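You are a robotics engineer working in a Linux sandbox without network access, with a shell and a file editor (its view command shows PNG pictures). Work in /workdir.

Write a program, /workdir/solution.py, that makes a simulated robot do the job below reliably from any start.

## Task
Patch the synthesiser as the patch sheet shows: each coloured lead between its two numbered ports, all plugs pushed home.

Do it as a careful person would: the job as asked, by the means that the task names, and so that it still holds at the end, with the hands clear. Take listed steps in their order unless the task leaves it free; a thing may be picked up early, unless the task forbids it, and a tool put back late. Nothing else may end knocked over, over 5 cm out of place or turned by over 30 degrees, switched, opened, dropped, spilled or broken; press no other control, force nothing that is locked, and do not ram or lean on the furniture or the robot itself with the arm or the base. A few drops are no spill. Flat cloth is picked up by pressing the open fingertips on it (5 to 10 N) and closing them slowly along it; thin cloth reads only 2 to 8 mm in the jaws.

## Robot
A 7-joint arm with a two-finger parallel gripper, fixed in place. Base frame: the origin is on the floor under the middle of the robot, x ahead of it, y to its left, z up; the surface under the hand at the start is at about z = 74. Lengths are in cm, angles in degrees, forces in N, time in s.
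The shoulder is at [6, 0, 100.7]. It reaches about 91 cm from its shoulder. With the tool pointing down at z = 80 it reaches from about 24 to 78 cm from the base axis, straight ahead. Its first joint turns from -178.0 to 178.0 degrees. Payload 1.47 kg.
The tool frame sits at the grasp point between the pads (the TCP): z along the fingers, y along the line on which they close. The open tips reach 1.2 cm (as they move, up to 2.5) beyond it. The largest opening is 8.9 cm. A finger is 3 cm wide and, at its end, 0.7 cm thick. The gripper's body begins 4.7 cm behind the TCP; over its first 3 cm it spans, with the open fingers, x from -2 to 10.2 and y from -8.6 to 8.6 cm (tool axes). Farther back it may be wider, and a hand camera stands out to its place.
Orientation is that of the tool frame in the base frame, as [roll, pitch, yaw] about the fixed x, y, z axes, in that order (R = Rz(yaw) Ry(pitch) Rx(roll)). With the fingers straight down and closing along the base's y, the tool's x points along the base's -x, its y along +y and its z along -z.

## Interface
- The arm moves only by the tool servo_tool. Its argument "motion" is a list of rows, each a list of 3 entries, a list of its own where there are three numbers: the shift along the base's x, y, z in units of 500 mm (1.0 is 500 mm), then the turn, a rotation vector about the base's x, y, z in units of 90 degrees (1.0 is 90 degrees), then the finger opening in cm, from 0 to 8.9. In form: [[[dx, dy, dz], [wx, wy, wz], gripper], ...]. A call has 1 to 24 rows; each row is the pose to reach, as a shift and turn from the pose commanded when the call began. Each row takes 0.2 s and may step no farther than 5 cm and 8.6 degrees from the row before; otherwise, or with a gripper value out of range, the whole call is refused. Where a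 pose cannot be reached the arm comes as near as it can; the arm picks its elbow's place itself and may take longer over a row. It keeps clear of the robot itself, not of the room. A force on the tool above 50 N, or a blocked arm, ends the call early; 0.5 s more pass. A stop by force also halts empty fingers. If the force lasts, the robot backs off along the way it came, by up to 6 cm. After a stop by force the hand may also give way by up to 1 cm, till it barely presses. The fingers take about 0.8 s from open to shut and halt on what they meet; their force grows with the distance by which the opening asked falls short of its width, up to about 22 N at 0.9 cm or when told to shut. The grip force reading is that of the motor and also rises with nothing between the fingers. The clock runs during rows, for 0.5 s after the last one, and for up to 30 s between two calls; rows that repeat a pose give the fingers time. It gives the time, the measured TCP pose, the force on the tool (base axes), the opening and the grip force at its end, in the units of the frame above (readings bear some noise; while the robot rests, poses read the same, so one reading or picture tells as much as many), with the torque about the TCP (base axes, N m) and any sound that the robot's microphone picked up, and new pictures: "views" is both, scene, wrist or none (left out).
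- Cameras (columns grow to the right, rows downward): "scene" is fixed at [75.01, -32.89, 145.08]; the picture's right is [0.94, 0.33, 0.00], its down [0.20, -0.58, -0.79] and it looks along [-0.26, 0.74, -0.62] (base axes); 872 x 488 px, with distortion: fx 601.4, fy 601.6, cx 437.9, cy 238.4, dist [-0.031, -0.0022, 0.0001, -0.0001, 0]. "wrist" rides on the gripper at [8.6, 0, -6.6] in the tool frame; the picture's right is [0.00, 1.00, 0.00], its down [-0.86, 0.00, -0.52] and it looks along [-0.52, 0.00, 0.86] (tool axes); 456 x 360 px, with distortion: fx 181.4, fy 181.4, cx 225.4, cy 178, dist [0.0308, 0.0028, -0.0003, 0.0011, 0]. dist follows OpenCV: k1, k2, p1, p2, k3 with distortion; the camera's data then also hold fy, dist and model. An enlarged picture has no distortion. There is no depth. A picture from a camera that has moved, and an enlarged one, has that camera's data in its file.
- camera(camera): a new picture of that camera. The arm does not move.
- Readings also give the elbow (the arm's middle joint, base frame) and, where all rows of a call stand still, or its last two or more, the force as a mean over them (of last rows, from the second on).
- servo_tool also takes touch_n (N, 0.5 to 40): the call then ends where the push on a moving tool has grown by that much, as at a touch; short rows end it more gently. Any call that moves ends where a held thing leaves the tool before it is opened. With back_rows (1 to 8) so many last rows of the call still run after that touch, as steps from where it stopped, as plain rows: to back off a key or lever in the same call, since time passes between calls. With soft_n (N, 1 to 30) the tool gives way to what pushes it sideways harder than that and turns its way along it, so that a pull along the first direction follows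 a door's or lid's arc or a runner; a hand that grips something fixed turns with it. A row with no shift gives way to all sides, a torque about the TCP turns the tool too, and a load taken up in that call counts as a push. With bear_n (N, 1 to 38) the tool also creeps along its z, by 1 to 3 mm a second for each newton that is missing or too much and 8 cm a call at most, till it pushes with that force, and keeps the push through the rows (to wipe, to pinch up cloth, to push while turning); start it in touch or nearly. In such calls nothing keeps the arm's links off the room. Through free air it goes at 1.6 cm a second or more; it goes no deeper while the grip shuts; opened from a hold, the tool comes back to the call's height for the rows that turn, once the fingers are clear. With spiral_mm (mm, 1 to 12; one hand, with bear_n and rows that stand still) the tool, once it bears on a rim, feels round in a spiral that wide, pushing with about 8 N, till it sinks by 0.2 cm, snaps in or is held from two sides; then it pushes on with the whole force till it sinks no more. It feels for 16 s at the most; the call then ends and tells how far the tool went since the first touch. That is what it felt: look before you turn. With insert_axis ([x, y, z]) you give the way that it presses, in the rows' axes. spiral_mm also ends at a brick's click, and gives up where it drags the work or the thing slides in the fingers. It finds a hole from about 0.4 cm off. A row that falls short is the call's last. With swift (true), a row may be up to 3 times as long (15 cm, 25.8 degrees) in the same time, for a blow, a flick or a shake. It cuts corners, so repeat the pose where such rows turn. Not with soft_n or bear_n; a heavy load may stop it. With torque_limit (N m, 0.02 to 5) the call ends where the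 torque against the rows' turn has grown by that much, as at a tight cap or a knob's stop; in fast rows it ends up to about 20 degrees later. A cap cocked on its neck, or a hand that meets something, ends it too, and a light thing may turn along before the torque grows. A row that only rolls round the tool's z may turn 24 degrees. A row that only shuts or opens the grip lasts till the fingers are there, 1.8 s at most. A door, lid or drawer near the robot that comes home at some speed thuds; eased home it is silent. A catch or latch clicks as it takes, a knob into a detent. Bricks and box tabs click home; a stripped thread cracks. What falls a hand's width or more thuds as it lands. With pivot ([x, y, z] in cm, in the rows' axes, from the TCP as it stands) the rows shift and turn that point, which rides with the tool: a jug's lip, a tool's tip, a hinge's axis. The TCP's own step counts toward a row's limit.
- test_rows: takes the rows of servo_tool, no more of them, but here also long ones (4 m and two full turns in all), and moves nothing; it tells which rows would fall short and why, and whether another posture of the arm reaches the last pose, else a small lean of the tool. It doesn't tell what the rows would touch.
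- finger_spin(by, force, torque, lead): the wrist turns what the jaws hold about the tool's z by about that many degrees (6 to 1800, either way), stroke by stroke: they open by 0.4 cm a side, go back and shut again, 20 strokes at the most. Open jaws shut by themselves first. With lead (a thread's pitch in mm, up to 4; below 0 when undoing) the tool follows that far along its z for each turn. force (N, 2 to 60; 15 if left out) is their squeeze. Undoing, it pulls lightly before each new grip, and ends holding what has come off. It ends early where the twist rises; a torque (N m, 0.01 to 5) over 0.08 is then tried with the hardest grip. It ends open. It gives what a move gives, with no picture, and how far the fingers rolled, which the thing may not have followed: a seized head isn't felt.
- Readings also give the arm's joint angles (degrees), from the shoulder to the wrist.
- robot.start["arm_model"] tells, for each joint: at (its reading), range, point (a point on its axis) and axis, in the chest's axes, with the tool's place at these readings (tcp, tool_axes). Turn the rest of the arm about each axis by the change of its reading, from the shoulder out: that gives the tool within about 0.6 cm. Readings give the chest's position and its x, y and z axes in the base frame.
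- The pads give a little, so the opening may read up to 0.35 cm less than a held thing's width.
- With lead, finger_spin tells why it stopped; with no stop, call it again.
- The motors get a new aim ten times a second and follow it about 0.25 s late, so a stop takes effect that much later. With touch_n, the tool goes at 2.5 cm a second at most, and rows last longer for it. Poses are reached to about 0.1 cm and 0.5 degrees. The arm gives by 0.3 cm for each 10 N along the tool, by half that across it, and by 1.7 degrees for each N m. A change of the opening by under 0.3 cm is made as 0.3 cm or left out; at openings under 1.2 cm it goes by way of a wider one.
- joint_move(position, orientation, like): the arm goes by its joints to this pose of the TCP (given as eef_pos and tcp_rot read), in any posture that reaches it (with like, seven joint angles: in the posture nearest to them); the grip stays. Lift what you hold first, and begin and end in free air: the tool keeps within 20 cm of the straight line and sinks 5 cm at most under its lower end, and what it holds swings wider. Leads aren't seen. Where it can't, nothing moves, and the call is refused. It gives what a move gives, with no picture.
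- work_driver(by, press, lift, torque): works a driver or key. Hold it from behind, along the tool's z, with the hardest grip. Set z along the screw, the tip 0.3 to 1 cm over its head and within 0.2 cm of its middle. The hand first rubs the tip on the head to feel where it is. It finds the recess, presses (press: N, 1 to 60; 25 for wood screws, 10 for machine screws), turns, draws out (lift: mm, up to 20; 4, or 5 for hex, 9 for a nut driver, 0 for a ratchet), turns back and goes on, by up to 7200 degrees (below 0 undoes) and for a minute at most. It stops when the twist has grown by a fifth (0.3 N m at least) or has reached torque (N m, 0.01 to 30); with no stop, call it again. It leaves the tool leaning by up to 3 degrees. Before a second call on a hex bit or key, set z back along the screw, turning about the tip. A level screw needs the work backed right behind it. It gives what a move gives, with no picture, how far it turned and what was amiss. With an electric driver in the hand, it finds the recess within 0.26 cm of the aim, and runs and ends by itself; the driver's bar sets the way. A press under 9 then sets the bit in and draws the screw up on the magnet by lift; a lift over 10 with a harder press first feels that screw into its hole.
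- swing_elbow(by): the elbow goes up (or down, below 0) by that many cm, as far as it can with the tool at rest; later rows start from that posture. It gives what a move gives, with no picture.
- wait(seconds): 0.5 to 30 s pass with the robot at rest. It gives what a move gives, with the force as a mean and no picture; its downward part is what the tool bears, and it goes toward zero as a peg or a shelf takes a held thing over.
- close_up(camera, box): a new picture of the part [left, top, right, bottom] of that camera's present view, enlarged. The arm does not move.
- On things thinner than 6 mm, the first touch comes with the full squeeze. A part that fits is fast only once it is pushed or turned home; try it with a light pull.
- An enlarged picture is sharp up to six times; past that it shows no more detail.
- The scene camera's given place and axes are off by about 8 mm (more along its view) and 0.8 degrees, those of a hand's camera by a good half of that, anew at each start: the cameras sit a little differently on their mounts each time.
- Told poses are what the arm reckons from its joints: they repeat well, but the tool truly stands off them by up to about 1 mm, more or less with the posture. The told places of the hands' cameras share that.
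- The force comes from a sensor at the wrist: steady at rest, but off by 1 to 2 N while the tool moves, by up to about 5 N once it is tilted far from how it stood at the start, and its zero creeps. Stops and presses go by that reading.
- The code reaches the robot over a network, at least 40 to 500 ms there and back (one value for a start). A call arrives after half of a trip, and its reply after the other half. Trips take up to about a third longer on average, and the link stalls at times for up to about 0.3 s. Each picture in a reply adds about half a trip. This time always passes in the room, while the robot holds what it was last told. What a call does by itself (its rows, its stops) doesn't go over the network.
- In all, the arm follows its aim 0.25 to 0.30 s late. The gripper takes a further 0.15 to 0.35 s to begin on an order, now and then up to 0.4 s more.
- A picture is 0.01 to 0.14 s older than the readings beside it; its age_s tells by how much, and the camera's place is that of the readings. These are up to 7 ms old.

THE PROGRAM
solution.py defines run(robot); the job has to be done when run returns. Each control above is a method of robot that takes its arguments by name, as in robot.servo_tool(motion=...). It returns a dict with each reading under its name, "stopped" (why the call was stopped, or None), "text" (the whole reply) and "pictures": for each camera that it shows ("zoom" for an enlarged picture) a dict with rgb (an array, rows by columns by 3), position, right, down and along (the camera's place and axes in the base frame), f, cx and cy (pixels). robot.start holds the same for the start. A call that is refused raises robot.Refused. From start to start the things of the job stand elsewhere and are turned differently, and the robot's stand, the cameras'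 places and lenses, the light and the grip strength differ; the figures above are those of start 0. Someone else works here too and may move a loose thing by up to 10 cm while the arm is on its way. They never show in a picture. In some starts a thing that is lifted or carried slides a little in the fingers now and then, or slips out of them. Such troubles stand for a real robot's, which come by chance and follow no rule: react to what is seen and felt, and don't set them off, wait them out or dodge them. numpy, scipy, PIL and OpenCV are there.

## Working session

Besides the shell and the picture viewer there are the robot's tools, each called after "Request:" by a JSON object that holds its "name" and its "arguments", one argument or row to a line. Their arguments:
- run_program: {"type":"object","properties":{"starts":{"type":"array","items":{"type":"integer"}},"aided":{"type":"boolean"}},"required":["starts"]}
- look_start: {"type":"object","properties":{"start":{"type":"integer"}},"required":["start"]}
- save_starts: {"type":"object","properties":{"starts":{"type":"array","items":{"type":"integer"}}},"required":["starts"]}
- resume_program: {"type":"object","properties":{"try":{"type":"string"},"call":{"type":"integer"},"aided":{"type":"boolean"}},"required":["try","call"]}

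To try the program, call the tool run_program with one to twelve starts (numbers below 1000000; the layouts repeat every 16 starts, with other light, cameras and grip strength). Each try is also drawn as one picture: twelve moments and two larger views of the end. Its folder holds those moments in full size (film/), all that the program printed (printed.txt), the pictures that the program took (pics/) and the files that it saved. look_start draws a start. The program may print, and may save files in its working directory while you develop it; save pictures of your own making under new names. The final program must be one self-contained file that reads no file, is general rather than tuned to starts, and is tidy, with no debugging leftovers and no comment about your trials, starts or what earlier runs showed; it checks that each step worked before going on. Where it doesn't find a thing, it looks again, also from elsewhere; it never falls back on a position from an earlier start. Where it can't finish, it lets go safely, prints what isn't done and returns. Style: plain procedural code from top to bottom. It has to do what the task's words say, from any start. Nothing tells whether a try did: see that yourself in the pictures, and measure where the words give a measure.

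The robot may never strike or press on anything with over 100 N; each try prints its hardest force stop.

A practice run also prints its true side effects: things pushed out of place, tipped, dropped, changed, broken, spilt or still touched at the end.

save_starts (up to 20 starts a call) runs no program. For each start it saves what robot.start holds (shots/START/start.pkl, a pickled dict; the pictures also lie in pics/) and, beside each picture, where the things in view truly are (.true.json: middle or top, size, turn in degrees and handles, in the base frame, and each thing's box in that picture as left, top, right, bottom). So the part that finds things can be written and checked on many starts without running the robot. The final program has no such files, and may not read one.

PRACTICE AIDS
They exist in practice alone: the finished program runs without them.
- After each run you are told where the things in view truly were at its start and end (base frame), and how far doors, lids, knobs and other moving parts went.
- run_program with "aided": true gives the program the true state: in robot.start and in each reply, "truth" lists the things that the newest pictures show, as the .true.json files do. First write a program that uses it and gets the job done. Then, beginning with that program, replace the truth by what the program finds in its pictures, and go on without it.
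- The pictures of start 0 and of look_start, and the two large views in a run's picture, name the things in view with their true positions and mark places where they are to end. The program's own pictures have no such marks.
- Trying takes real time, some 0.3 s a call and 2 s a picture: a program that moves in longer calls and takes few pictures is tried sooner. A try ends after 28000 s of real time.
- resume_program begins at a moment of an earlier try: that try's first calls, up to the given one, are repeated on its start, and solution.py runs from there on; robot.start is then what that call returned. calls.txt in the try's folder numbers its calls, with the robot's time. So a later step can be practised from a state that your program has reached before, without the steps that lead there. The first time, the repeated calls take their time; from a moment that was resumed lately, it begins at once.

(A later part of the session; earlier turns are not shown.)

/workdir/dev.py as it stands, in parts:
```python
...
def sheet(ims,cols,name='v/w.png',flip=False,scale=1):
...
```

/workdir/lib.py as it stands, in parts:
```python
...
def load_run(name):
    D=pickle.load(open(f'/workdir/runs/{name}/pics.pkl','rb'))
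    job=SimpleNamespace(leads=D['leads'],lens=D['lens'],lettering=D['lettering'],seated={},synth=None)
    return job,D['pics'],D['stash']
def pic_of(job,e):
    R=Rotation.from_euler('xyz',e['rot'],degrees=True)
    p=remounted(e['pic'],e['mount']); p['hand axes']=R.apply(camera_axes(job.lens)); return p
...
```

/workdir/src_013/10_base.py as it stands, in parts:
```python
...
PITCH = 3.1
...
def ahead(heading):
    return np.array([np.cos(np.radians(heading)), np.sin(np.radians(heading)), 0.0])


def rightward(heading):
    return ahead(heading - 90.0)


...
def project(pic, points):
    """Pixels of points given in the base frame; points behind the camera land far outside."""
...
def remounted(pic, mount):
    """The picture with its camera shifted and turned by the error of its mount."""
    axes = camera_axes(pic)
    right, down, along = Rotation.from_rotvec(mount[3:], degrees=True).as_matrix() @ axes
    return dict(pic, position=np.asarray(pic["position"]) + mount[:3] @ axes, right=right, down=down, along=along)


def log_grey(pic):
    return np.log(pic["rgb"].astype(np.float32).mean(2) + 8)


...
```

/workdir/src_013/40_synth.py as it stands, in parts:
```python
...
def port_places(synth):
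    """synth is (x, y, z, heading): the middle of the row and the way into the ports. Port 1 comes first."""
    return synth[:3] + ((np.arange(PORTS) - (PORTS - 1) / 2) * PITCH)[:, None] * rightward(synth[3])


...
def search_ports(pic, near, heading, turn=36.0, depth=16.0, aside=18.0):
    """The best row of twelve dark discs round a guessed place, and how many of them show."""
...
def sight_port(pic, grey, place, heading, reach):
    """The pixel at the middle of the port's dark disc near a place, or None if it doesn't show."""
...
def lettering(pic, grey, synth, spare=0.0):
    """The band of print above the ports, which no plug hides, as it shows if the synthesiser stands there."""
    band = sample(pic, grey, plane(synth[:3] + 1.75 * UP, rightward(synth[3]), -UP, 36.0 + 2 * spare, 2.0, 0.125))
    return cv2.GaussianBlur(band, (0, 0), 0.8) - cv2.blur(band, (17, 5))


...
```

```bash
cd /workdir && cat src/70_handle.py src/90_run.py
```

```text
# ---------------------------------------------------------------- handling plugs and cables

def clear_of_synth(job, position, rotation):
    points = position + rotation.apply(HAND_POINTS)
    offsets = points - job.synth[:3]
    return not np.any((offsets @ ahead(job.synth[3]) > -0.2) & (points[:, 2] < SYNTH_TOP)
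                      & (np.abs(offsets @ rightward(job.synth[3])) < SYNTH_HALF_WIDTH))


def grasp_poses(point, rotation):
    """The tool high above a thing, and with the fingertips well below its middle."""
    low = point - 0.7 * UP - rotation.apply([0, 0, FINGERTIP])
    return [(at_height(low, CRUISE), rotation), (low, rotation)]


def can_grasp(job, point, rotation, then=()):
    above, low = grasp_poses(point, rotation)
    return (clear_of_synth(job, low[0] + 0.3 * UP, rotation)
            and within_reach(job, [above, low, (low[0] + 4 * UP, rotation), *then]))


def grasp(job, point, rotation, entry, radius, slack=0.13):
    """Bring the shut fingers in from the entry just over a round thing, open them, go down and take it.

    Tells whether they hold something of that size."""
    (above, _), (low, _) = grasp_poses(point, rotation)
    slant = abs(rotation.apply([1.0, 0.0, 0.0])[2])
    over = low + (0.7 + radius + 0.25 + 0.6 * slant) * UP
    if not (move(job, above + entry, rotation, SHUT, rest=0) and move(job, low + entry + 6.0 * UP, rotation)):
        return False
    job.empty_force = felt_force(job)
    if not move(job, over + entry, rotation, touch_n=3):
        if tool_pose(job)[0][2] > over[2] + 0.5:
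            return False
        over = at_height(over, tool_pose(job)[0][2] + 0.2)
    if entry.any() and not move(job, over, rotation, touch_n=3):
        return False
    nudge(job, grip=2 * radius + 1.0, rest=1)
    touched = not nudge(job, low - tool_pose(job)[0], steps=13, rest=0, touch_n=3)
    nudge(job, 0.08 * UP * (touched and radius > CABLE))
    depth = 0.7 + low[2] - tool_pose(job)[0][2] + slant * FINGER_WIDTH / 2
    note(job, "depth", depth, "entry", entry)  #DEV
    if depth < 0.15 - 2 * (RADIUS - radius):
        return False
    nudge(job, grip=SHUT, rest=3)
    note(job, "width", job.last["grip_width"])  #DEV
    return abs(job.last["grip_width"] - 2 * radius) < slack


def release(job, opening):
    nudge(job, grip=opening, rest=3)
    rise(job)


def haul(job, position, rotation):
    """Move with a lead in the fingers. Tells what went wrong, if anything."""
    width = job.last["grip_width"]
    arrived = move(job, position, rotation, touch_n=SNAG)
    pull = np.linalg.norm(felt_force(job) - job.empty_force)
    note(job, "haul", arrived, pull)  #DEV
    if job.last["grip_width"] < width - 0.2:
        return "slipped out"
    if pull > SNAG + 1.0 or "force" in (job.last["stopped"] or ""):
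        return "snagged"
    return None if arrived else "out of reach"


def set_down(job, way):
    """Take what the fingers hold along these poses, lower it at the last one and let go."""
    for position, rotation in way[:-1]:
        move(job, position, rotation, touch_n=SNAG + 2)
    move(job, *way[-1], stride=0.4, rest=0, touch_n=2.5)
    release(job, STRADDLE)


def on_the_table(job, point):
    offset = point - job.synth[:3]
    return abs(offset @ rightward(job.synth[3])) < 24.0 and -offset @ ahead(job.synth[3]) < 27.0


def pull_clear(job, k, plug):
    """Draw a plug out from among other leads by its own cable; tells whether there was room to try."""
    middle = at_height(plug[:3] - 8 * plug_axis(plug), BOARD + RADIUS)
    views = close_looks(job, middle, 1.5)
    if len(views) < 2:
        return False
    path, chart, spots = trace_cable(views, k, plug)[0][:19], chart_leads(views, middle, 22.0), []
    stash(job, "pull", views=views, chart=chart, path=path, plug=plug, k=k)  #DEV
    for i in range(4, len(path) - 2):
        along, shift = bearing(path[i - 2] - path[i + 2]), at_height(path[i] - grasp_point(plug), 0.0)
        points = round_about(chart, k, path[i], along)
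        hanging, lying = points[points[:, 2] > 0.7], points[(points[:, 2] <= 0.7) & (points[:, 2] > -0.5)]
        cost = 0.15 * i + 6 * under_fingers(lying, PINCH) + under_fingers(hanging, PINCH)
        if cost < 4.5 and on_the_table(job, path[i] + shift):
            spots.append((cost, i, along, shift, way_in(hanging, along)))
    for _, i, along, shift, entry in sorted(spots):
        for turn in (0.0, 15.0 * job.side, 180.0):
            rotation = hand(along + turn, 0.0)
            if can_grasp(job, path[i], rotation, [(grasp_poses(path[i], rotation)[1][0] + shift, rotation)]):
                note(job, "pinch", i, path[i], "shift", shift)  #DEV
                if grasp(job, path[i], rotation, entry, CABLE):
                    lifted = tool_pose(job)[0] + 0.8 * UP
                    if not haul(job, lifted, rotation):
                        haul(job, lifted + shift, rotation)
                release(job, PINCH)
                return True
    return False


def in_fingers(tilt, before, above):
    """The point so far before and above the middle of the fingertips when the hand tilts, in the tool frame."""
    return hand(0.0, tilt).inv().apply([before, 0.0, above]) + [0.0, 0.0, FINGERTIP]


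def port_pose(job, place, nose, tilt, gap):
    """The tool's pose that puts the held plug's front end that far before a port."""
    rotation = hand(job.synth[3], tilt)
    return place - gap * ahead(job.synth[3]) - rotation.apply(nose), rotation


def choose_grip(job, plug, port):
    """The hand's orientation on the plug, and its lean against the plug, with which the port is in reach too."""
    place = port_places(job.synth)[port]
    for skew in (0.0, 12.0 * job.side):
        for lean in LEANS:
            tilt = lean - min(plug[4], 0.0)
            rotation = hand(plug[3] + skew, tilt + plug[4])
            if tilt > 25 or tilt + plug[4] > 25:
                break
            nose = in_fingers(tilt, GRASP_BEHIND, 0.4)
            home, level = port_pose(job, place, nose, tilt, -0.6)
            spare = hand(job.synth[3] - 3.0 * job.side, tilt)
            if can_grasp(job, grasp_point(plug), rotation,
                         [(port_pose(job, place, nose, tilt, STAND_OFF)[0] + 2.6 * UP, level), (home, spare)]):
                return rotation, tilt
    return None


def choose_side(job, point, heading, port):
    """Wind the last joint to the side on which it has most room both at a plug and at its port."""
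    at_plug = off_radial(point, job.synth[3]) + wrap(heading - job.synth[3])
    at_port = off_radial(port_places(job.synth)[port], job.synth[3])
    wind_arm(job, job.side if job.side * (at_plug + at_port) > -6.0 else -job.side)


def lay_straight(job, plug, entry):
    """Lift a plug and lay it down nearer to the robot, turned towards the ports as far as the arm allows."""
    point = grasp_point(plug)
    spot = at_height(point - 3.0 * ahead(bearing(point - SHOULDER)), BOARD + RADIUS)
    for lean in LEANS:
        rotation = hand(plug[3], lean)
        for margin in (-25.0, -10.0, 5.0):
            turned = hand(easy_heading(job, spot, job.synth[3], margin), lean)
            end = grasp_poses(spot, turned)[1][0]
            if clear_of_synth(job, end, turned) and can_grasp(job, point, rotation, [(end + 3 * UP, turned)]):
                note(job, "relay", margin)  #DEV
                if not grasp(job, point, rotation, entry, RADIUS):
                    release(job, STRADDLE)
                    return False
                here = tool_pose(job)[0]
                trouble = haul(job, here + 2 * UP, rotation) or haul(job, at_height(end, here[2] + 2), turned)
                now, turned = tool_pose(job)
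                set_down(job, [(at_height(now, end[2] + 0.4), turned)])
                return trouble != "snagged"
    return False


def push_home(job, place, nose, rotation, most):
    """Push a plug in step by step, giving way to side forces, till it stands a firm push after its snap.

    Tells whether its pin went into the hole."""
    forward = ahead(job.synth[3])
    frame = np.array([forward, rightward(job.synth[3]), UP])
    zero, width = felt_force(job), job.last["grip_width"]

    def state():
        here, turned = tool_pose(job)
        return (here + turned.apply(nose) - place) @ forward, frame @ (felt_force(job) - zero), turned

    if state()[0] < -1.5 and not nudge(job, (-0.7 - state()[0]) * forward, steps=10, rest=0, touch_n=6):
        if state()[0] < -1.0:
            nudge(job, rest=2, bear_n=8, spiral_mm=4, insert_axis=forward.tolist())
            note(job, "spiral", state()[0], state()[1])  #DEV
    peak, deepest = 0.0, 0.45
    for _ in range(40):
        depth, force, turned = state()
        note(job, "push", depth, force)  #DEV
        peak = max(peak, -force[0])
        if "heard: snap" in job.last["text"]:
            most, deepest = min(most, max(FIRM, peak + 4.0)), depth + 0.4
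        if -force[0] > (11.0 if depth < -1.0 else most) or depth > deepest or job.last["grip_width"] < width - 0.2:
            break
        nudge(job, 0.13 * forward + 0.03 * force[1:] @ frame[1:],
              0.5 * (rotation * turned.inv()).as_rotvec(degrees=True), rest=2, pivot=turned.apply(nose).tolist())
    for _ in range(4):
        force = state()[1]
        if np.linalg.norm(force) < 4:
            break
        nudge(job, 0.03 * force @ frame, rest=2)
    return depth > -1.0


def leave_port(job, rotation):
    """Let go of a plug in its port and lift the hand off it."""
    nudge(job, grip=STRADDLE - 0.2, rest=2)
    move(job, tool_pose(job)[0] + 3.5 * UP - 0.7 * ahead(job.synth[3]), rotation, rest=0)
    rise(job)


def press_again(job, port, gap):
    """Take a plug that stands out of its port by the sleeve behind its barrel, and push on the barrel's end."""
    place, behind = port_places(job.synth)[port], BARREL + FINGER_WIDTH / 2
    point = place - (behind + gap + 0.35) * ahead(job.synth[3])
    choose_side(job, point, job.synth[3], port)
    for lean in LEANS:
        rotation = hand(job.synth[3], lean)
        nose = in_fingers(lean, behind, 0.7)
        if can_grasp(job, point, rotation, [port_pose(job, place, nose, lean, -0.5)]):
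            if grasp(job, point, rotation, np.zeros(3), RELIEF_RADIUS, slack=0.45):
                push_home(job, place, nose, rotation, 27.0)
            leave_port(job, rotation)
            return


def way_to_port(job, plug, place, before, level, hanging):
    """Poses from the grasp: back from under what hangs over the plug, up, across and down before the port."""
    here, turned = tool_pose(job)
    over, forward = before + (CARRY - place[2]) * UP, ahead(job.synth[3])
    way = [(here, turned)]
    if under_fingers(hanging - [2.0, 0.0, 0.0], SHUT) + under_fingers(hanging, SHUT) > 0.15:
        way.append((here - 3.5 * ahead(plug[3]) + 0.7 * UP, turned))
    lifted = way[-1][0] - max(5.0 - (place - way[-1][0]) @ forward, 0.0) * forward
    return way + [(at_height(lifted, max(over[2], here[2] + 1.5)), turned), (over, level), (before, level)]


def plug_in(job, plug, port, rotation, tilt, hanging, port_hidden):
    """Take a plug to a port and push it home. Tells what went wrong, if anything; the fingers end empty."""
    held = grasp(job, grasp_point(plug), rotation, way_in(hanging, plug[3]), RADIUS)
    here, turned = tool_pose(job)
    axis = hand(0.0, tilt).inv().apply(ahead(0.0))
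    aimed = turned.inv().apply(grasp_point(plug) - here) * [1, 0, 1] + GRASP_BEHIND * axis
    note(job, "grip", job.last["grip_width"], here[2], aimed, tilt)  #DEV
    nose = sight_nose(job, held_view(job, aimed), aimed, axis) if held else None
    if nose is None:
        release(job, STRADDLE)
        return "no clean grip"
    place = port_places(job.synth)[port]
    before, level = port_pose(job, place, nose, tilt, STAND_OFF)
    way = way_to_port(job, plug, place, before, level, hanging)
    for leg in range(1, len(way)):
        trouble = haul(job, *way[leg])
        if trouble == "slipped out":
            release(job, STRADDLE)
        elif trouble:
            set_down(job, way[leg - 1::-1])
        if trouble:
            return trouble
    nudge(job)
    pic = held_view(job, nose)
    now, ring = sight_nose(job, pic, aimed, axis), sight_ring(pic, place, job.synth[3])
    note(job, "refit", None if ring is None else ring - place)  #DEV
    slid = now is None or np.linalg.norm(now - nose) > 0.25
    if slid or (ring is None and not port_hidden):
        set_down(job, way[-2::-1])
        return "slid in the fingers" if slid else "port not seen"
    place = (place if ring is None else ring) + 0.08 * UP
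    move(job, *port_pose(job, place, now, tilt, STAND_OFF - 0.4), rest=2)
    if not push_home(job, place, now, level, 25.0):
        set_down(job, way[::-1])
        return "missed the port"
    leave_port(job, level)
    return None


# ---------------------------------------------------------------- the job

def free_ports(job, k):
    return [port for port in job.leads[k].ports if port not in job.seated]


def cover(job, k, plugs):
    """How badly the loop that lead k will form gets in the way of these plugs."""
    ends = port_places(job.synth)[list(job.leads[k].ports)]
    half = max(np.linalg.norm(ends[1] - ends[0]) / 2, 2.0)
    angle = np.linspace(0, np.pi, 40)[:, None]
    loop = (ends.mean(0) + half * np.cos(angle) * rightward(job.synth[3])
            - (3.0 + (14.5 - 0.45 * half) * np.sin(angle) ** 0.6) * ahead(job.synth[3]))
    outline = np.float32(loop[:, :2])
    inside = np.array([cv2.pointPolygonTest(outline, tuple(grasp_point(plug)[:2]), True) for plug in plugs])
    return float(np.sum(np.where(inside > 0, np.clip(1.5 - inside / 4, 0.6, 1), np.clip(1.5 + inside / 2.5, 0, 1))))


def choose_lead(job, view, waiting):
    """The lead to go on with, and its loose plugs: a begun one, or the first of the least cluttered order."""
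    begun = [k for k in waiting if len(free_ports(job, k)) == 1]
    if begun:
        return begun[0], loose_plugs(job, view, begun[0])
    plugs = {k: loose_plugs(job, view, k) for k in waiting}
    covers = {(a, b): cover(job, a, plugs[b]) for a, b in permutations(waiting, 2)}
    order = min(permutations(waiting), key=lambda order: sum(covers[pair] for pair in combinations(order, 2)))
    note(job, "order", [NAME(job, k) for k in order], {NAME(job, k): len(p) for k, p in plugs.items()})  #DEV
    return order[0], plugs[order[0]]


def choose_end(job, k, plugs):
    """The plug to take next and its port, so that the lead is neither twisted nor dragged far."""
    ports, right = free_ports(job, k), rightward(job.synth[3])
    places = port_places(job.synth)[ports]
    if len(plugs) == 1:
        return plugs[0], ports[np.argmin(np.linalg.norm(places - plugs[0][:3], axis=1))]
    way = 1 if (places.mean(0) - np.mean(plugs, axis=0)[:3]) @ right > 0 else -1
    first, second = (1, 0) if way > 0 else (0, 1)
    stretched = np.linalg.norm(places[first] - plugs[second][:3]) > 24.0
    return plugs[first], ports[second if stretched and way != job.side else first]


def advance(job, k, plug, port, troubles):
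    """One attempt at one plug, given what went wrong before. Tells what keeps it from being in its port."""
    choose_side(job, plug[:3], plug[3], port)
    views = close_looks(job, grasp_point(plug), 2.0, 20.0 + 30.0 * (troubles.count("not seen") % 2))
    LOG.clear()  #DEV
    plugs = find_plugs(job, views, k, grasp_point(plug), 14.0, 14.0) if len(views) > 1 else []
    note(job, "close", NAME(job, k), port + 1, LOG, *[CHECK(job, k, p) for p in plugs])  #DEV
    if not plugs:
        stash(job, "lost", views=views, plug=plug, k=k)  #DEV
        return "not seen"
    plug = min(plugs, key=lambda other: np.linalg.norm(grasp_point(other) - grasp_point(plug)))
    chart = chart_leads(views, grasp_point(plug), 14.0)
    stash(job, "grasp", views=views, chart=chart, plug=plug, k=k)  #DEV
    points = round_about(chart, k, grasp_point(plug), plug[3])
    hanging, crowded = points[points[:, 2] > 0.5], under_fingers(points, STRADDLE) > 0.15
    note(job, "way", under_fingers(hanging, STRADDLE), under_fingers(points, STRADDLE))  #DEV
    last = troubles[-1]
    if last == "snagged" or (last == "no clean grip" and (crowded or troubles[-2] == last)):
        if pull_clear(job, k, plug):
            return "drawn clear"
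    if last != "out of reach":
        grip = choose_grip(job, plug, port)
        if grip is None:
            wind_arm(job, -job.side)
            grip = choose_grip(job, plug, port)
        if grip is not None:
            return plug_in(job, plug, port, *grip, hanging, last == "port not seen")
    wind_arm(job, 1 if off_radial(plug[:3], plug[3]) > 0 else -1)
    if lay_straight(job, plug, way_in(hanging, plug[3])):
        return "laid straight"
    return "drawn clear" if pull_clear(job, k, plug) else "no way to take it"


def check_seats(job):
    """Look at the plugs not yet seen to be home, and press one that stands out. Tells whether one was pressed."""
    for port in sorted(set(job.seated) - job.home):
        gap = inspect_port(job, port)
        if gap is None:
            continue
        if gap == np.inf:
            del job.seated[port]
        elif gap < 0.1:
            job.home.add(port)
        elif job.presses[port] < 3:
            job.presses[port] += 1
            note(job, "== press", port + 1, gap)  #DEV
            press_again(job, port, gap)
            return True
    return False


def patch(job):
    """Plug in one end after another, looking afresh each time, and at the end inspect all plugs once more."""
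    troubles, inspected = [[None] for _ in job.leads], False
    while (view := overview(job)) is not None:
        if check_seats(job):
            continue
        waiting = [k for k in range(len(job.leads)) if free_ports(job, k) and len(troubles[k]) <= ATTEMPTS]
        if not waiting:
            if inspected:
                return
            job.home, inspected = set(), True
            continue
        k, plugs = choose_lead(job, view, waiting)
        if not plugs or troubles[k][-1] == "not seen":
            stash(job, "none", views=[view], k=k)  #DEV
            plugs = search_lead(job, k, len(troubles[k])) or plugs
        trouble, inspected = "not seen", False
        if plugs:
            plug, port = choose_end(job, k, plugs)
            trouble = advance(job, k, plug, port, troubles[k])
            if trouble is None:
                job.seated[port] = k
        note(job, "==", NAME(job, k), port + 1 if plugs else "none", trouble)  #DEV
        troubles[k].append(trouble)
    print("The synthesiser is no longer to be seen.")


def run(robot):
    job = SimpleNamespace(robot=robot, last=robot.start, grip=OPEN, side=1, lens=lens_on_tool(robot.start),
                          mount=np.zeros(6), synth=None, lettering=None, empty_force=None,
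                          leads=[], seated={}, home=set(), presses=[0] * PORTS)
    try:
        if find_work(job):
            patch(job)
    except robot.Refused as why:
        print("The robot refused to go on:", why)
    release(job, max(job.grip, STRADDLE))
    rise(job, TABLE + 22)
    empty = [port + 1 for k in range(len(job.leads)) for port in free_ports(job, k)]
    unsure = [port + 1 for port in job.seated if port not in job.home]
    if not job.leads:
        print("Nothing is patched: the synthesiser or its sheet was not found.")
    elif empty or unsure:
        print(f"Not done. Ports without their plug: {sorted(empty)}; plugs not seen to be home: {sorted(unsure)}.")
    else:
        print("All leads are patched and all plugs are home.")
```

```bash
cd /workdir && cat lib.py src/dev_log.py && sed -n 1,24p runs/013_start30/out.txt | cut -c1-220; ls runs/013_start30 | head; cat src/30_sheet.py
```

```text
import dev,pickle,json,time,glob,sys,numpy as np
np.set_printoptions(suppress=True,linewidth=200,precision=2)
for f in sorted(glob.glob('/workdir/src/[0-9]*.py')): exec(open(f).read())
def _fmt(v):
    if isinstance(v, np.ndarray): return str(np.round(v.astype(float), 2).tolist())
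    if isinstance(v, (float, np.floating)): return "%.2f" % v
    return str(v)
def note(job,*a): print('   ',*[_fmt(v) for v in a])
COL=np.array([[0,80,255],[255,140,0],[150,0,220],[255,90,150],[255,255,255]])
IDX=dict(blue=0,orange=1,purple=2,pink=3,white=4)
def show(v): return np.uint8(np.clip(np.nan_to_num(v['shares'])@COL,0,255))
def load_run(name):
    D=pickle.load(open(f'/workdir/runs/{name}/pics.pkl','rb'))
    job=SimpleNamespace(leads=D['leads'],lens=D['lens'],lettering=D['lettering'],seated={},synth=None)
    return job,D['pics'],D['stash']
def pic_of(job,e):
    R=Rotation.from_euler('xyz',e['rot'],degrees=True)
    p=remounted(e['pic'],e['mount']); p['hand axes']=R.apply(camera_axes(job.lens)); return p
def draw_chart(chart,plug,path=None,size=14):
    sc=360/size; im=np.zeros((360,360,3),np.uint8); g=grasp_point(plug); c=g if path is None else g-6*ahead(plug[3])
    px=lambda p:(int(180+sc*((p[:3]-c)@rightward(plug[3]))),int(180-sc*((p[:3]-c)@ahead(plug[3]))))
    for p in chart[np.argsort(chart[:,2])]: cv2.circle(im,px(p),2,(COL[int(p[3])]*(1 if p[2]>g[2]+0.5 else 0.45)).tolist(),-1)
    h=plug[3]; pts=[px(g+a*ahead(h)+b*rightward(h)) for a,b in ((1.5,1.75),(1.5,-1.75),(-1.5,-1.75),(-1.5,1.75))]
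    cv2.polylines(im,[np.array(pts)],True,(0,255,0),1)
    if path is not None:
        for p in path: cv2.circle(im,px(p),2,(0,255,255),-1)
    return im


import pickle as _pickle
_OUT = []
_PICS = []
_STASH = []
_TRUTH = {}
_NAMES = {(3, 7): "orange", (9, 10): "white", (1, 4): "blue", (6, 8): "pink", (5, 11): "purple"}


def NAME(job, k):
    return _NAMES.get(tuple(job.leads[k].ports), str(k))


def CHECK(job, k, p):
    S = job.synth
    d = p[:3] - S[:3]
    s = "| t %.1f s %.1f z %.2f h %.0f p %.0f" % (d @ rightward(S[3]), -d @ ahead(S[3]), p[2], wrap(p[3] - S[3]), p[4])
    T = [t for t in _TRUTH.get("last", []) if t["name"] == NAME(job, k) + " synth plug"]
    if T:
        c = p[:3] - 1.1 * plug_axis(p)
        t = min(T, key=lambda t: np.linalg.norm(c - t["centre"]))
        d = c - t["centre"]
        s += " err " + _fmt(np.array([d @ ahead(p[3]), d @ rightward(p[3]), d[2], (p[3] - t["yaw"]) % 180 - 90, t["tilt"]]))
    return s


def _fmt(v):
    if isinstance(v, np.ndarray): return str(np.round(v.astype(float), 2).tolist())
    if isinstance(v, (float, np.floating)): return "%.2f" % v
    if isinstance(v, list): return "[" + " ".join(_fmt(x) for x in v) + "]"
    return str(v).replace("\n", " / ")


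def note(job, *a):
    _OUT.append("%6.1f " % job.last["clock"] + " ".join(_fmt(v) for v in a))


def trace(job):
    r = job.last
    extra = [l for l in r["text"].split("\n") if ":" not in l or l.split(":")[0] not in (
        "clock", "eef_pos", "tcp_rot", "force", "mean force", "torque", "grip_width", "grasp_force", "joint angles", "elbow",
        "joints allow a turn about the tool's z of", "chest position", "chest axes")]
    note(job, "   .", "#%d" % job.robot.calls, np.array(r["eef_pos"]), np.array(r["tcp_rot"]), np.array(r["force"]), r["grip_width"], "j", np.round(r["joint angles"]).astype(int).tolist(), *extra)


def keep(job, pic):
    import sys
    f = sys._getframe(3)
    _PICS.append(dict(pic=pic, mount=job.mount.copy(), synth=None if job.synth is None else job.synth.copy(),
                      pos=job.last["eef_pos"], rot=job.last["tcp_rot"], by=f.f_code.co_name, clock=job.last["clock"],
                      truth=_TRUTH.get("last"), seated=dict(job.seated)))
    note(job, "   pic", len(_PICS) - 1, f.f_code.co_name)


def stash(job, what, views=(), **kw):
    ids = [next(i for i in range(len(_PICS) - 1, -1, -1) if _PICS[i]["pic"]["rgb"] is v["rgb"]) for v in views]
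    _STASH.append(dict(kw, what=what, views=ids, clock=job.last["clock"], synth=job.synth.copy(), seated=dict(job.seated)))
    _TRUTH["job"] = job
    note(job, "   stash", len(_STASH) - 1, what, ids)


class _Counted:
    def __init__(self, robot):
        self._robot, self.calls = robot, 0

    def __getattr__(self, name):
        v = getattr(self._robot, name)
        if name in ("start", "Refused"): return v

        def call(**kw):
            self.calls += 1
            r = v(**kw)
            if r.get("pictures") and "truth" in r: _TRUTH["last"] = r["truth"]
            return r
        return call


_run = run


def run(robot):
    try:
        _run(_Counted(robot))
    except Exception:
        import traceback
        _OUT.append(traceback.format_exc())
        print(_OUT[-1][-300:])
    finally:
        open("out.txt", "w").write("\n".join(_OUT) + "\n")
        job = _TRUTH.get("job")
        _pickle.dump(dict(pics=_PICS, stash=_STASH, leads=job and job.leads, lens=job and job.lens, lettering=job and job.lettering), open("pics.pkl", "wb"))
   0.0 board [50.38, 17.62, 74.4] 42.00
   6.4    . #1 [53.35, 20.33, 96.34] [180.0, 25.0, -138.0] [0.0, 0.0, -0.4] 8.88 j [-11 -5 32 131 22 32 143]
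   8.3    . #2 [53.36, 20.28, 90.96] [-179.9, 25.0, -137.9] [-0.1, -0.3, -0.2] 8.88 j [-10 1 32 135 22 22 142]
   8.3    pic 0 survey_synth
  12.9    . #5 [55.71, 19.56, 91.12] [179.6, 47.9, -142.2] [-0.2, 0.0, -0.1] 8.88 j [-11 4 36 132 108 9 61]
  12.9    pic 1 survey_synth
  12.9    pic 2 survey_synth
  17.4    . #9 [55.87, 26.02, 85.13] [-167.0, 19.8, -137.4] [-0.1, -0.2, -0.3] 8.88 j [62 19 -33 127 3 16 169]
  17.4    pic 3 survey_synth
  17.4    pic 4 survey_synth
  21.6    . #13 [63.28, 16.55, 85.12] [169.4, 19.5, -123.7] [-0.1, -0.1, -0.4] 8.88 j [18 29 -10 101 35 51 109]
  21.6    pic 5 survey_synth
  21.6    pic 6 survey_synth
  25.8    . #17 [56.52, 20.12, 84.15] [-179.8, -0.1, -141.9] [-0.3, -0.3, -0.3] 8.88 j [41 24 -21 109 11 49 156]
  25.8    pic 7 survey_synth
  25.8    pic 8 survey_synth
  25.8 survey [64.3, 27.19, 77.64, 37.12] [0.34, 0.29, 0.12, 0.65, -0.58, -0.08] 77 0.66
  30.4    . #20 [56.46, 20.16, 86.38] [-179.8, -0.1, -141.9] [-0.1, -0.2, -0.6] 8.88 j [42 22 -22 108 10 52 157]
  33.7    . #22 [53.96, 19.3, 98.73] [179.4, 55.2, -143.1] [0.1, 0.0, -0.1] 8.88 j [52 -10 -26 137 107 6 64]
  33.7    pic 9 read_sheet
  33.7    pic 10 read_sheet
  33.7 sheet {((1, 4), (3, 7), (5, 11), (6, 8), (9, 10)): 5}
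  38.5    . #26 [53.18, 18.79, 97.59] [-179.8, 9.9, -142.8] [-0.3, -0.3, -0.3] 8.88 j [26 0 -5 118 3 52 162]
  38.5    pic 11 overview
calls.txt
film
film.png
out.txt
pics
pics.pkl
printed.txt
solution.py
# ---------------------------------------------------------------- the patch sheet

def dark_strips(pic):
    """Corners of the long dark four-sided patches on a light ground: top left first, then clockwise."""
    grey = cv2.GaussianBlur(log_grey(pic), (0, 0), 0.6)
    for level in np.arange(np.percentile(grey, 99) - 0.2, np.percentile(grey, 10), -0.12):
        contours, tree = cv2.findContours((grey > level).astype(np.uint8), cv2.RETR_CCOMP, cv2.CHAIN_APPROX_SIMPLE)
        for k, contour in enumerate(contours):
            if tree[0, k, 3] < 0 or cv2.contourArea(contour) < 400:
                continue
            mask = cv2.drawContours(np.zeros(grey.shape, np.uint8), [contour], 0, 1, -1) & (grey <= level)
            length = max(cv2.minAreaRect(contour)[1])
            mask = cv2.morphologyEx(mask, cv2.MORPH_CLOSE, np.ones((1, int(length / 30) * 2 + 1), np.uint8))
            mask = cv2.morphologyEx(mask, cv2.MORPH_OPEN, np.ones((3, int(length / 16) * 2 + 1), np.uint8))
            count, labels, stats, _ = cv2.connectedComponentsWithStats(mask)
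            if count < 2:
                continue
            spots = np.argwhere(labels == 1 + stats[1:, 4].argmax())[:, ::-1].astype(float)
            middle = spots.mean(0)
            axes = np.linalg.svd(spots - middle, full_matrices=False)[2]
            centre, along, across = rays(pic, [middle, middle + axes[0], middle + axes[1]])
            axes = axes * np.sign([[np.cross(centre, UP) @ (along - centre)], [centre[2] - across[2]]])
            local = (spots - middle) @ axes.T
            corners = spots[[np.argmax(local @ way) for way in ((-1, -1), (1, -1), (1, 1), (-1, 1))]]
            area = cv2.contourArea(corners.astype(np.float32))
            if 5 < np.ptp(local[:, 0]) ** 2 / max(area, 1) < 12 and 0.7 < len(spots) / area < 1.25:
                yield corners


def read_strip(pic, corners):
    """The leads as the dots under the port numbers show them, or None if they don't pair up."""
    flat = np.float32([[0, 0], [500, 0], [500, 60], [0, 60]]) + np.float32([0, 10])
    warp = cv2.getPerspectiveTransform(corners.astype(np.float32), flat)
    strip = cv2.warpPerspective(pic["rgb"], warp, (500, 70)).astype(np.float32)
    columns = np.round(250 + (np.arange(PORTS) - (PORTS - 1) / 2) * 40.3).astype(int)
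    dots = np.array([strip[52:58, x - 3:x + 4].mean((0, 1)) for x in columns])
    ground = np.median([strip[52:58, x + 18:x + 23].mean((0, 1)) for x in columns[:-1]], axis=0)
    paper = np.median(strip[2:5, 20:-20].reshape(-1, 3), axis=0)
    shades = (dots - ground) / np.maximum(paper - ground, 1)
    used = np.flatnonzero(np.abs(shades).max(1) > 0.25)
    if len(used) < 4 or len(used) % 2 or paper.mean() < 1.8 * ground.mean():
        return None
    apart = np.linalg.norm(shades[used, None] - shades[None, used], axis=2) + 9 * np.eye(len(used))
    partner, nearest = apart.argmin(1), np.sort(apart, axis=1)
    if np.any(partner[partner] != np.arange(len(used))) or np.any(nearest[:, 0] > 0.6 * nearest[:, 1]):
        return None
    return [SimpleNamespace(ports=(int(used[i]), int(used[j])), tint=tint(dots[used[[i, j]]].mean(0)) - tint(paper),
                            paper=tint(paper)) for i, j in enumerate(partner) if i < j]


def read_sheet(job):
    """Read the leads and their ports off the sheet behind the synthesiser; several readings have to agree."""
    synth, votes = job.synth, {}
    for back, aside, height, lean in ((13, 0, 21, 55), (15, -9, 24, 52), (15, 9, 24, 52), (22, 0, 26, 45)):
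        position = synth[:3] - back * ahead(synth[3]) + aside * rightward(synth[3]) + height * UP
        if not take_view_from(job, position, hand(easy_heading(job, position, synth[3], 5.0), lean)):
            continue
        pic = wrist_picture(job)
        strips = sorted(dark_strips(pic), key=lambda c: (read_strip(pic, c) is None, -np.ptp(c[:, 0])))
        if not strips:
            continue
        times = np.clip(0.7 * pic["rgb"].shape[1] / np.ptp(strips[0][:, 0]), 1.2, 3.0)
        zoom = wrist_close_up(job, pic["position"] + 40 * rays(pic, strips[0].mean(0))[0], times)
        for leads in filter(None, (read_strip(zoom, corners) for corners in dark_strips(zoom))):
            votes.setdefault(tuple(lead.ports for lead in leads), []).append(leads)
        readings = max(votes.values(), key=len, default=[])
        note(job, "sheet", {k: len(v) for k, v in votes.items()})  #DEV
        if len(readings) >= max(3, 0.7 * sum(map(len, votes.values()))):
            job.leads = readings[len(readings) // 2]
            return True
    return False
```

```bash
cd /workdir && cat > t26.py <<'E'
from lib import *
job,P,S=load_run('013_start30')
ims=[]
for i in (0,1,3,5,7,11):
    p=pic_of(job,P[i]); 
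    if i<9: p=remounted(P[i]['pic'],P[11]['mount'])
    im=p['rgb'].copy()
    syn=P[11]['synth']
    for u in project(p,port_places(syn)).astype(int): cv2.circle(im,tuple(map(int,u)),4,(0,255,0),1)
    ims.append(im[::-1,::-1])
dev.sheet(ims,3,scale=1.0)
p=remounted(P[0]['pic'],np.zeros(6))
print(search_ports(p,np.array([50.38, 17.62, 74.4])+19*ahead(42),42.0))
print([ (t['name'],t['centre'],t.get('yaw')) for t in P[11]['truth'] if 'plug' not in t['name']])
E
python3 t26.py
```

```text
(array([64.44, 26.35, 77.12, 38.  ]), 11)
[('orange synth lead', [60.9, 5.3, 74.7], None), ('white synth lead', [55.7, 10.5, 74.7], None), ('blue synth lead', [50.4, 15.8, 74.7], None), ('pink synth lead', [45.2, 21.0, 74.7], None), ('purple synth lead', [40.0, 26.3, 74.7], None), ('lead board', [52.3, 17.7, 74.2], 135.0)]
```

View /workdir/v/w.png

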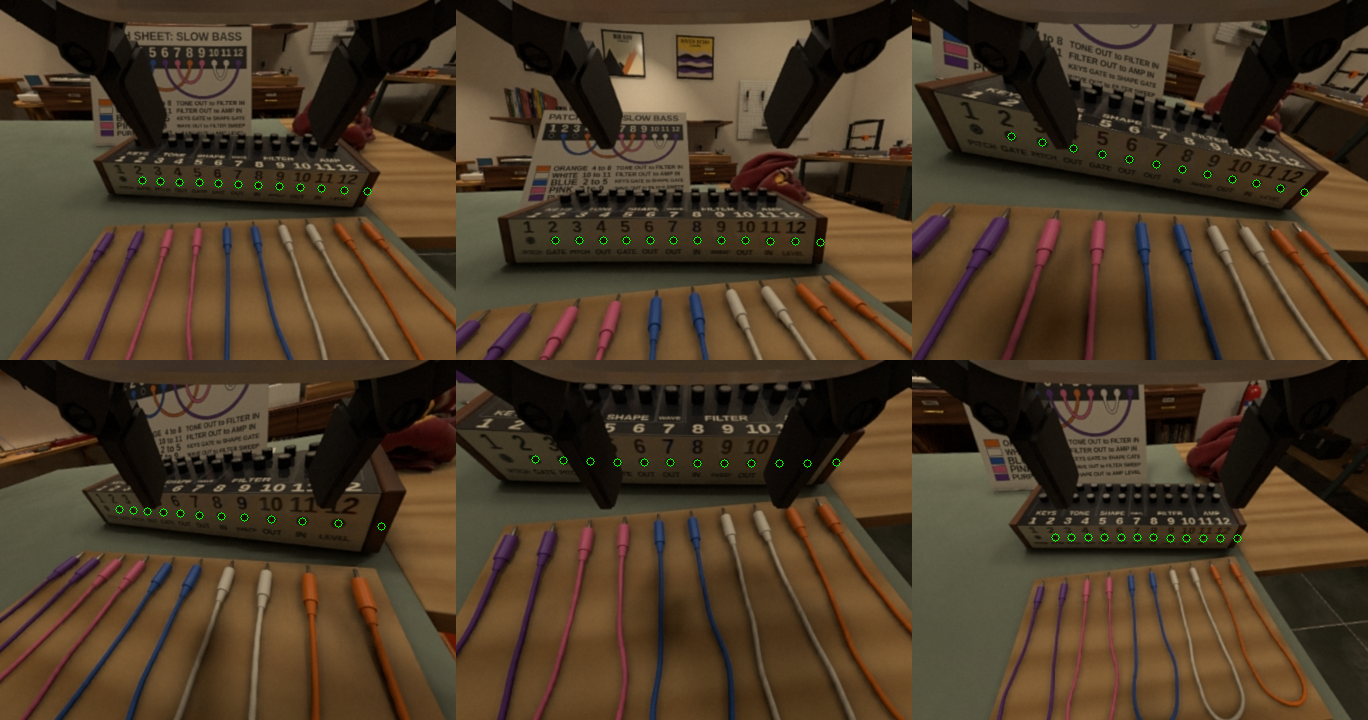

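```bash
cd /workdir && cat > t27.py <<'E'
from lib import *
import os
for run in sorted(os.listdir('runs')):
    if not run.startswith(('010','011','013')): continue
    job,P,S=load_run(run)
    io=[i for i,e in enumerate(P) if e['by']=='overview'][0]
    syn,mount=P[io]['synth'],P[io]['mount']
    pics=[remounted(e['pic'],mount) for e in P[:io] if e['by']=='survey_synth']
    places=syn[:3]+((np.arange(-2,14)-5.5)*PITCH)[:,None]*rightward(syn[3])
    cnt=np.array([[sight_port(p,log_grey(p),pl,syn[3],0.4) is not None for pl in places] for p in pics]).sum(0)
    ov=remounted(P[io]['pic'],mount); g=log_grey(ov)
    o=[int(sight_port(ov,g,pl,syn[3],0.4) is not None) for pl in places]
    L=lettering(ov,g,syn)
    cs=[]
    for k in (-2,-1,1,2):
        s=syn+np.r_[k*PITCH*rightward(syn[3]),0]
        cs.append(cv2.matchTemplate(lettering(ov,g,s,0.5),L,cv2.TM_CCOEFF_NORMED).max())
    print(run,len(pics),cnt,''.join(map(str,o)),np.array(cs))
E
python3 t27.py
```

```text
010_start0 9 [0 0 6 6 7 7 9 9 9 9 8 7 4 5 0 0] 0011111111111100 [0.55 0.73 0.53 0.34]
010_start10 9 [0 0 5 4 7 7 9 9 9 9 7 7 4 6 0 0] 0011111111111100 [0.48 0.65 0.57 0.39]
010_start3 9 [0 0 6 5 7 9 9 9 9 9 7 7 6 5 0 0] 0011111111111100 [0.49 0.69 0.52 0.32]
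010_start8 9 [0 0 6 5 7 7 9 9 9 9 9 7 4 5 0 0] 0011111111111100 [0.48 0.66 0.51 0.31]
011_start17 9 [0 0 0 5 7 9 9 9 9 9 9 7 6 5 5 0] 0001111111111110 [0.39 0.52 0.63 0.4 ]
011_start31 9 [0 0 5 4 7 9 9 9 9 9 7 7 5 6 0 0] 0011111111111100 [0.49 0.68 0.5  0.31]
013_start18 9 [0 0 6 5 7 7 9 9 9 9 7 7 6 5 0 0] 0011111111111100 [0.46 0.63 0.53 0.36]
013_start20 7 [0 0 5 5 5 5 7 7 7 7 5 5 4 4 0 0] 0011111111111100 [0.47 0.62 0.51 0.37]
013_start21 9 [0 0 6 5 7 9 9 9 9 9 7 7 4 5 0 0] 0011111111111100 [0.49 0.67 0.53 0.33]
013_start22 7 [0 0 5 5 7 7 7 7 7 7 7 7 4 4 0 0] 0011111111111100 [0.46 0.61 0.5  0.35]
013_start23 9 [0 0 6 5 7 7 9 9 9 9 9 7 5 5 0 0] 0011111111111100 [0.5  0.69 0.53 0.34]
013_start25 9 [0 0 6 6 7 7 9 9 9 9 9 7 5 5 0 0] 0011111111111100 [0.53 0.72 0.54 0.35]
013_start27 9 [0 0 6 5 7 7 9 9 9 9 8 7 5 5 0 0] 0011111111111100 [0.49 0.65 0.54 0.35]
013_start28 9 [0 0 6 7 7 7 9 9 9 9 7 7 6 5 0 0] 0011111111111100 [0.47 0.68 0.55 0.33]
013_start29 9 [0 0 6 2 5 9 9 9 9 9 9 7 4 5 0 0] 0011111111111100 [0.46 0.66 0.53 0.33]
013_start30 9 [0 6 6 5 3 7 9 9 9 9 9 7 4 0 0 0] 0111111111111000 [0.28 0.44 0.33 0.19]
013_start33 9 [0 0 6 6 7 7 9 9 9 9 9 7 4 5 0 0] 0011111111111100 [0.45 0.61 0.55 0.36]
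013_start47 9 [0 0 5 5 7 7 9 9 9 9 7 7 4 6 0 0] 0011111111111100 [0.48 0.65 0.49 0.33]
```

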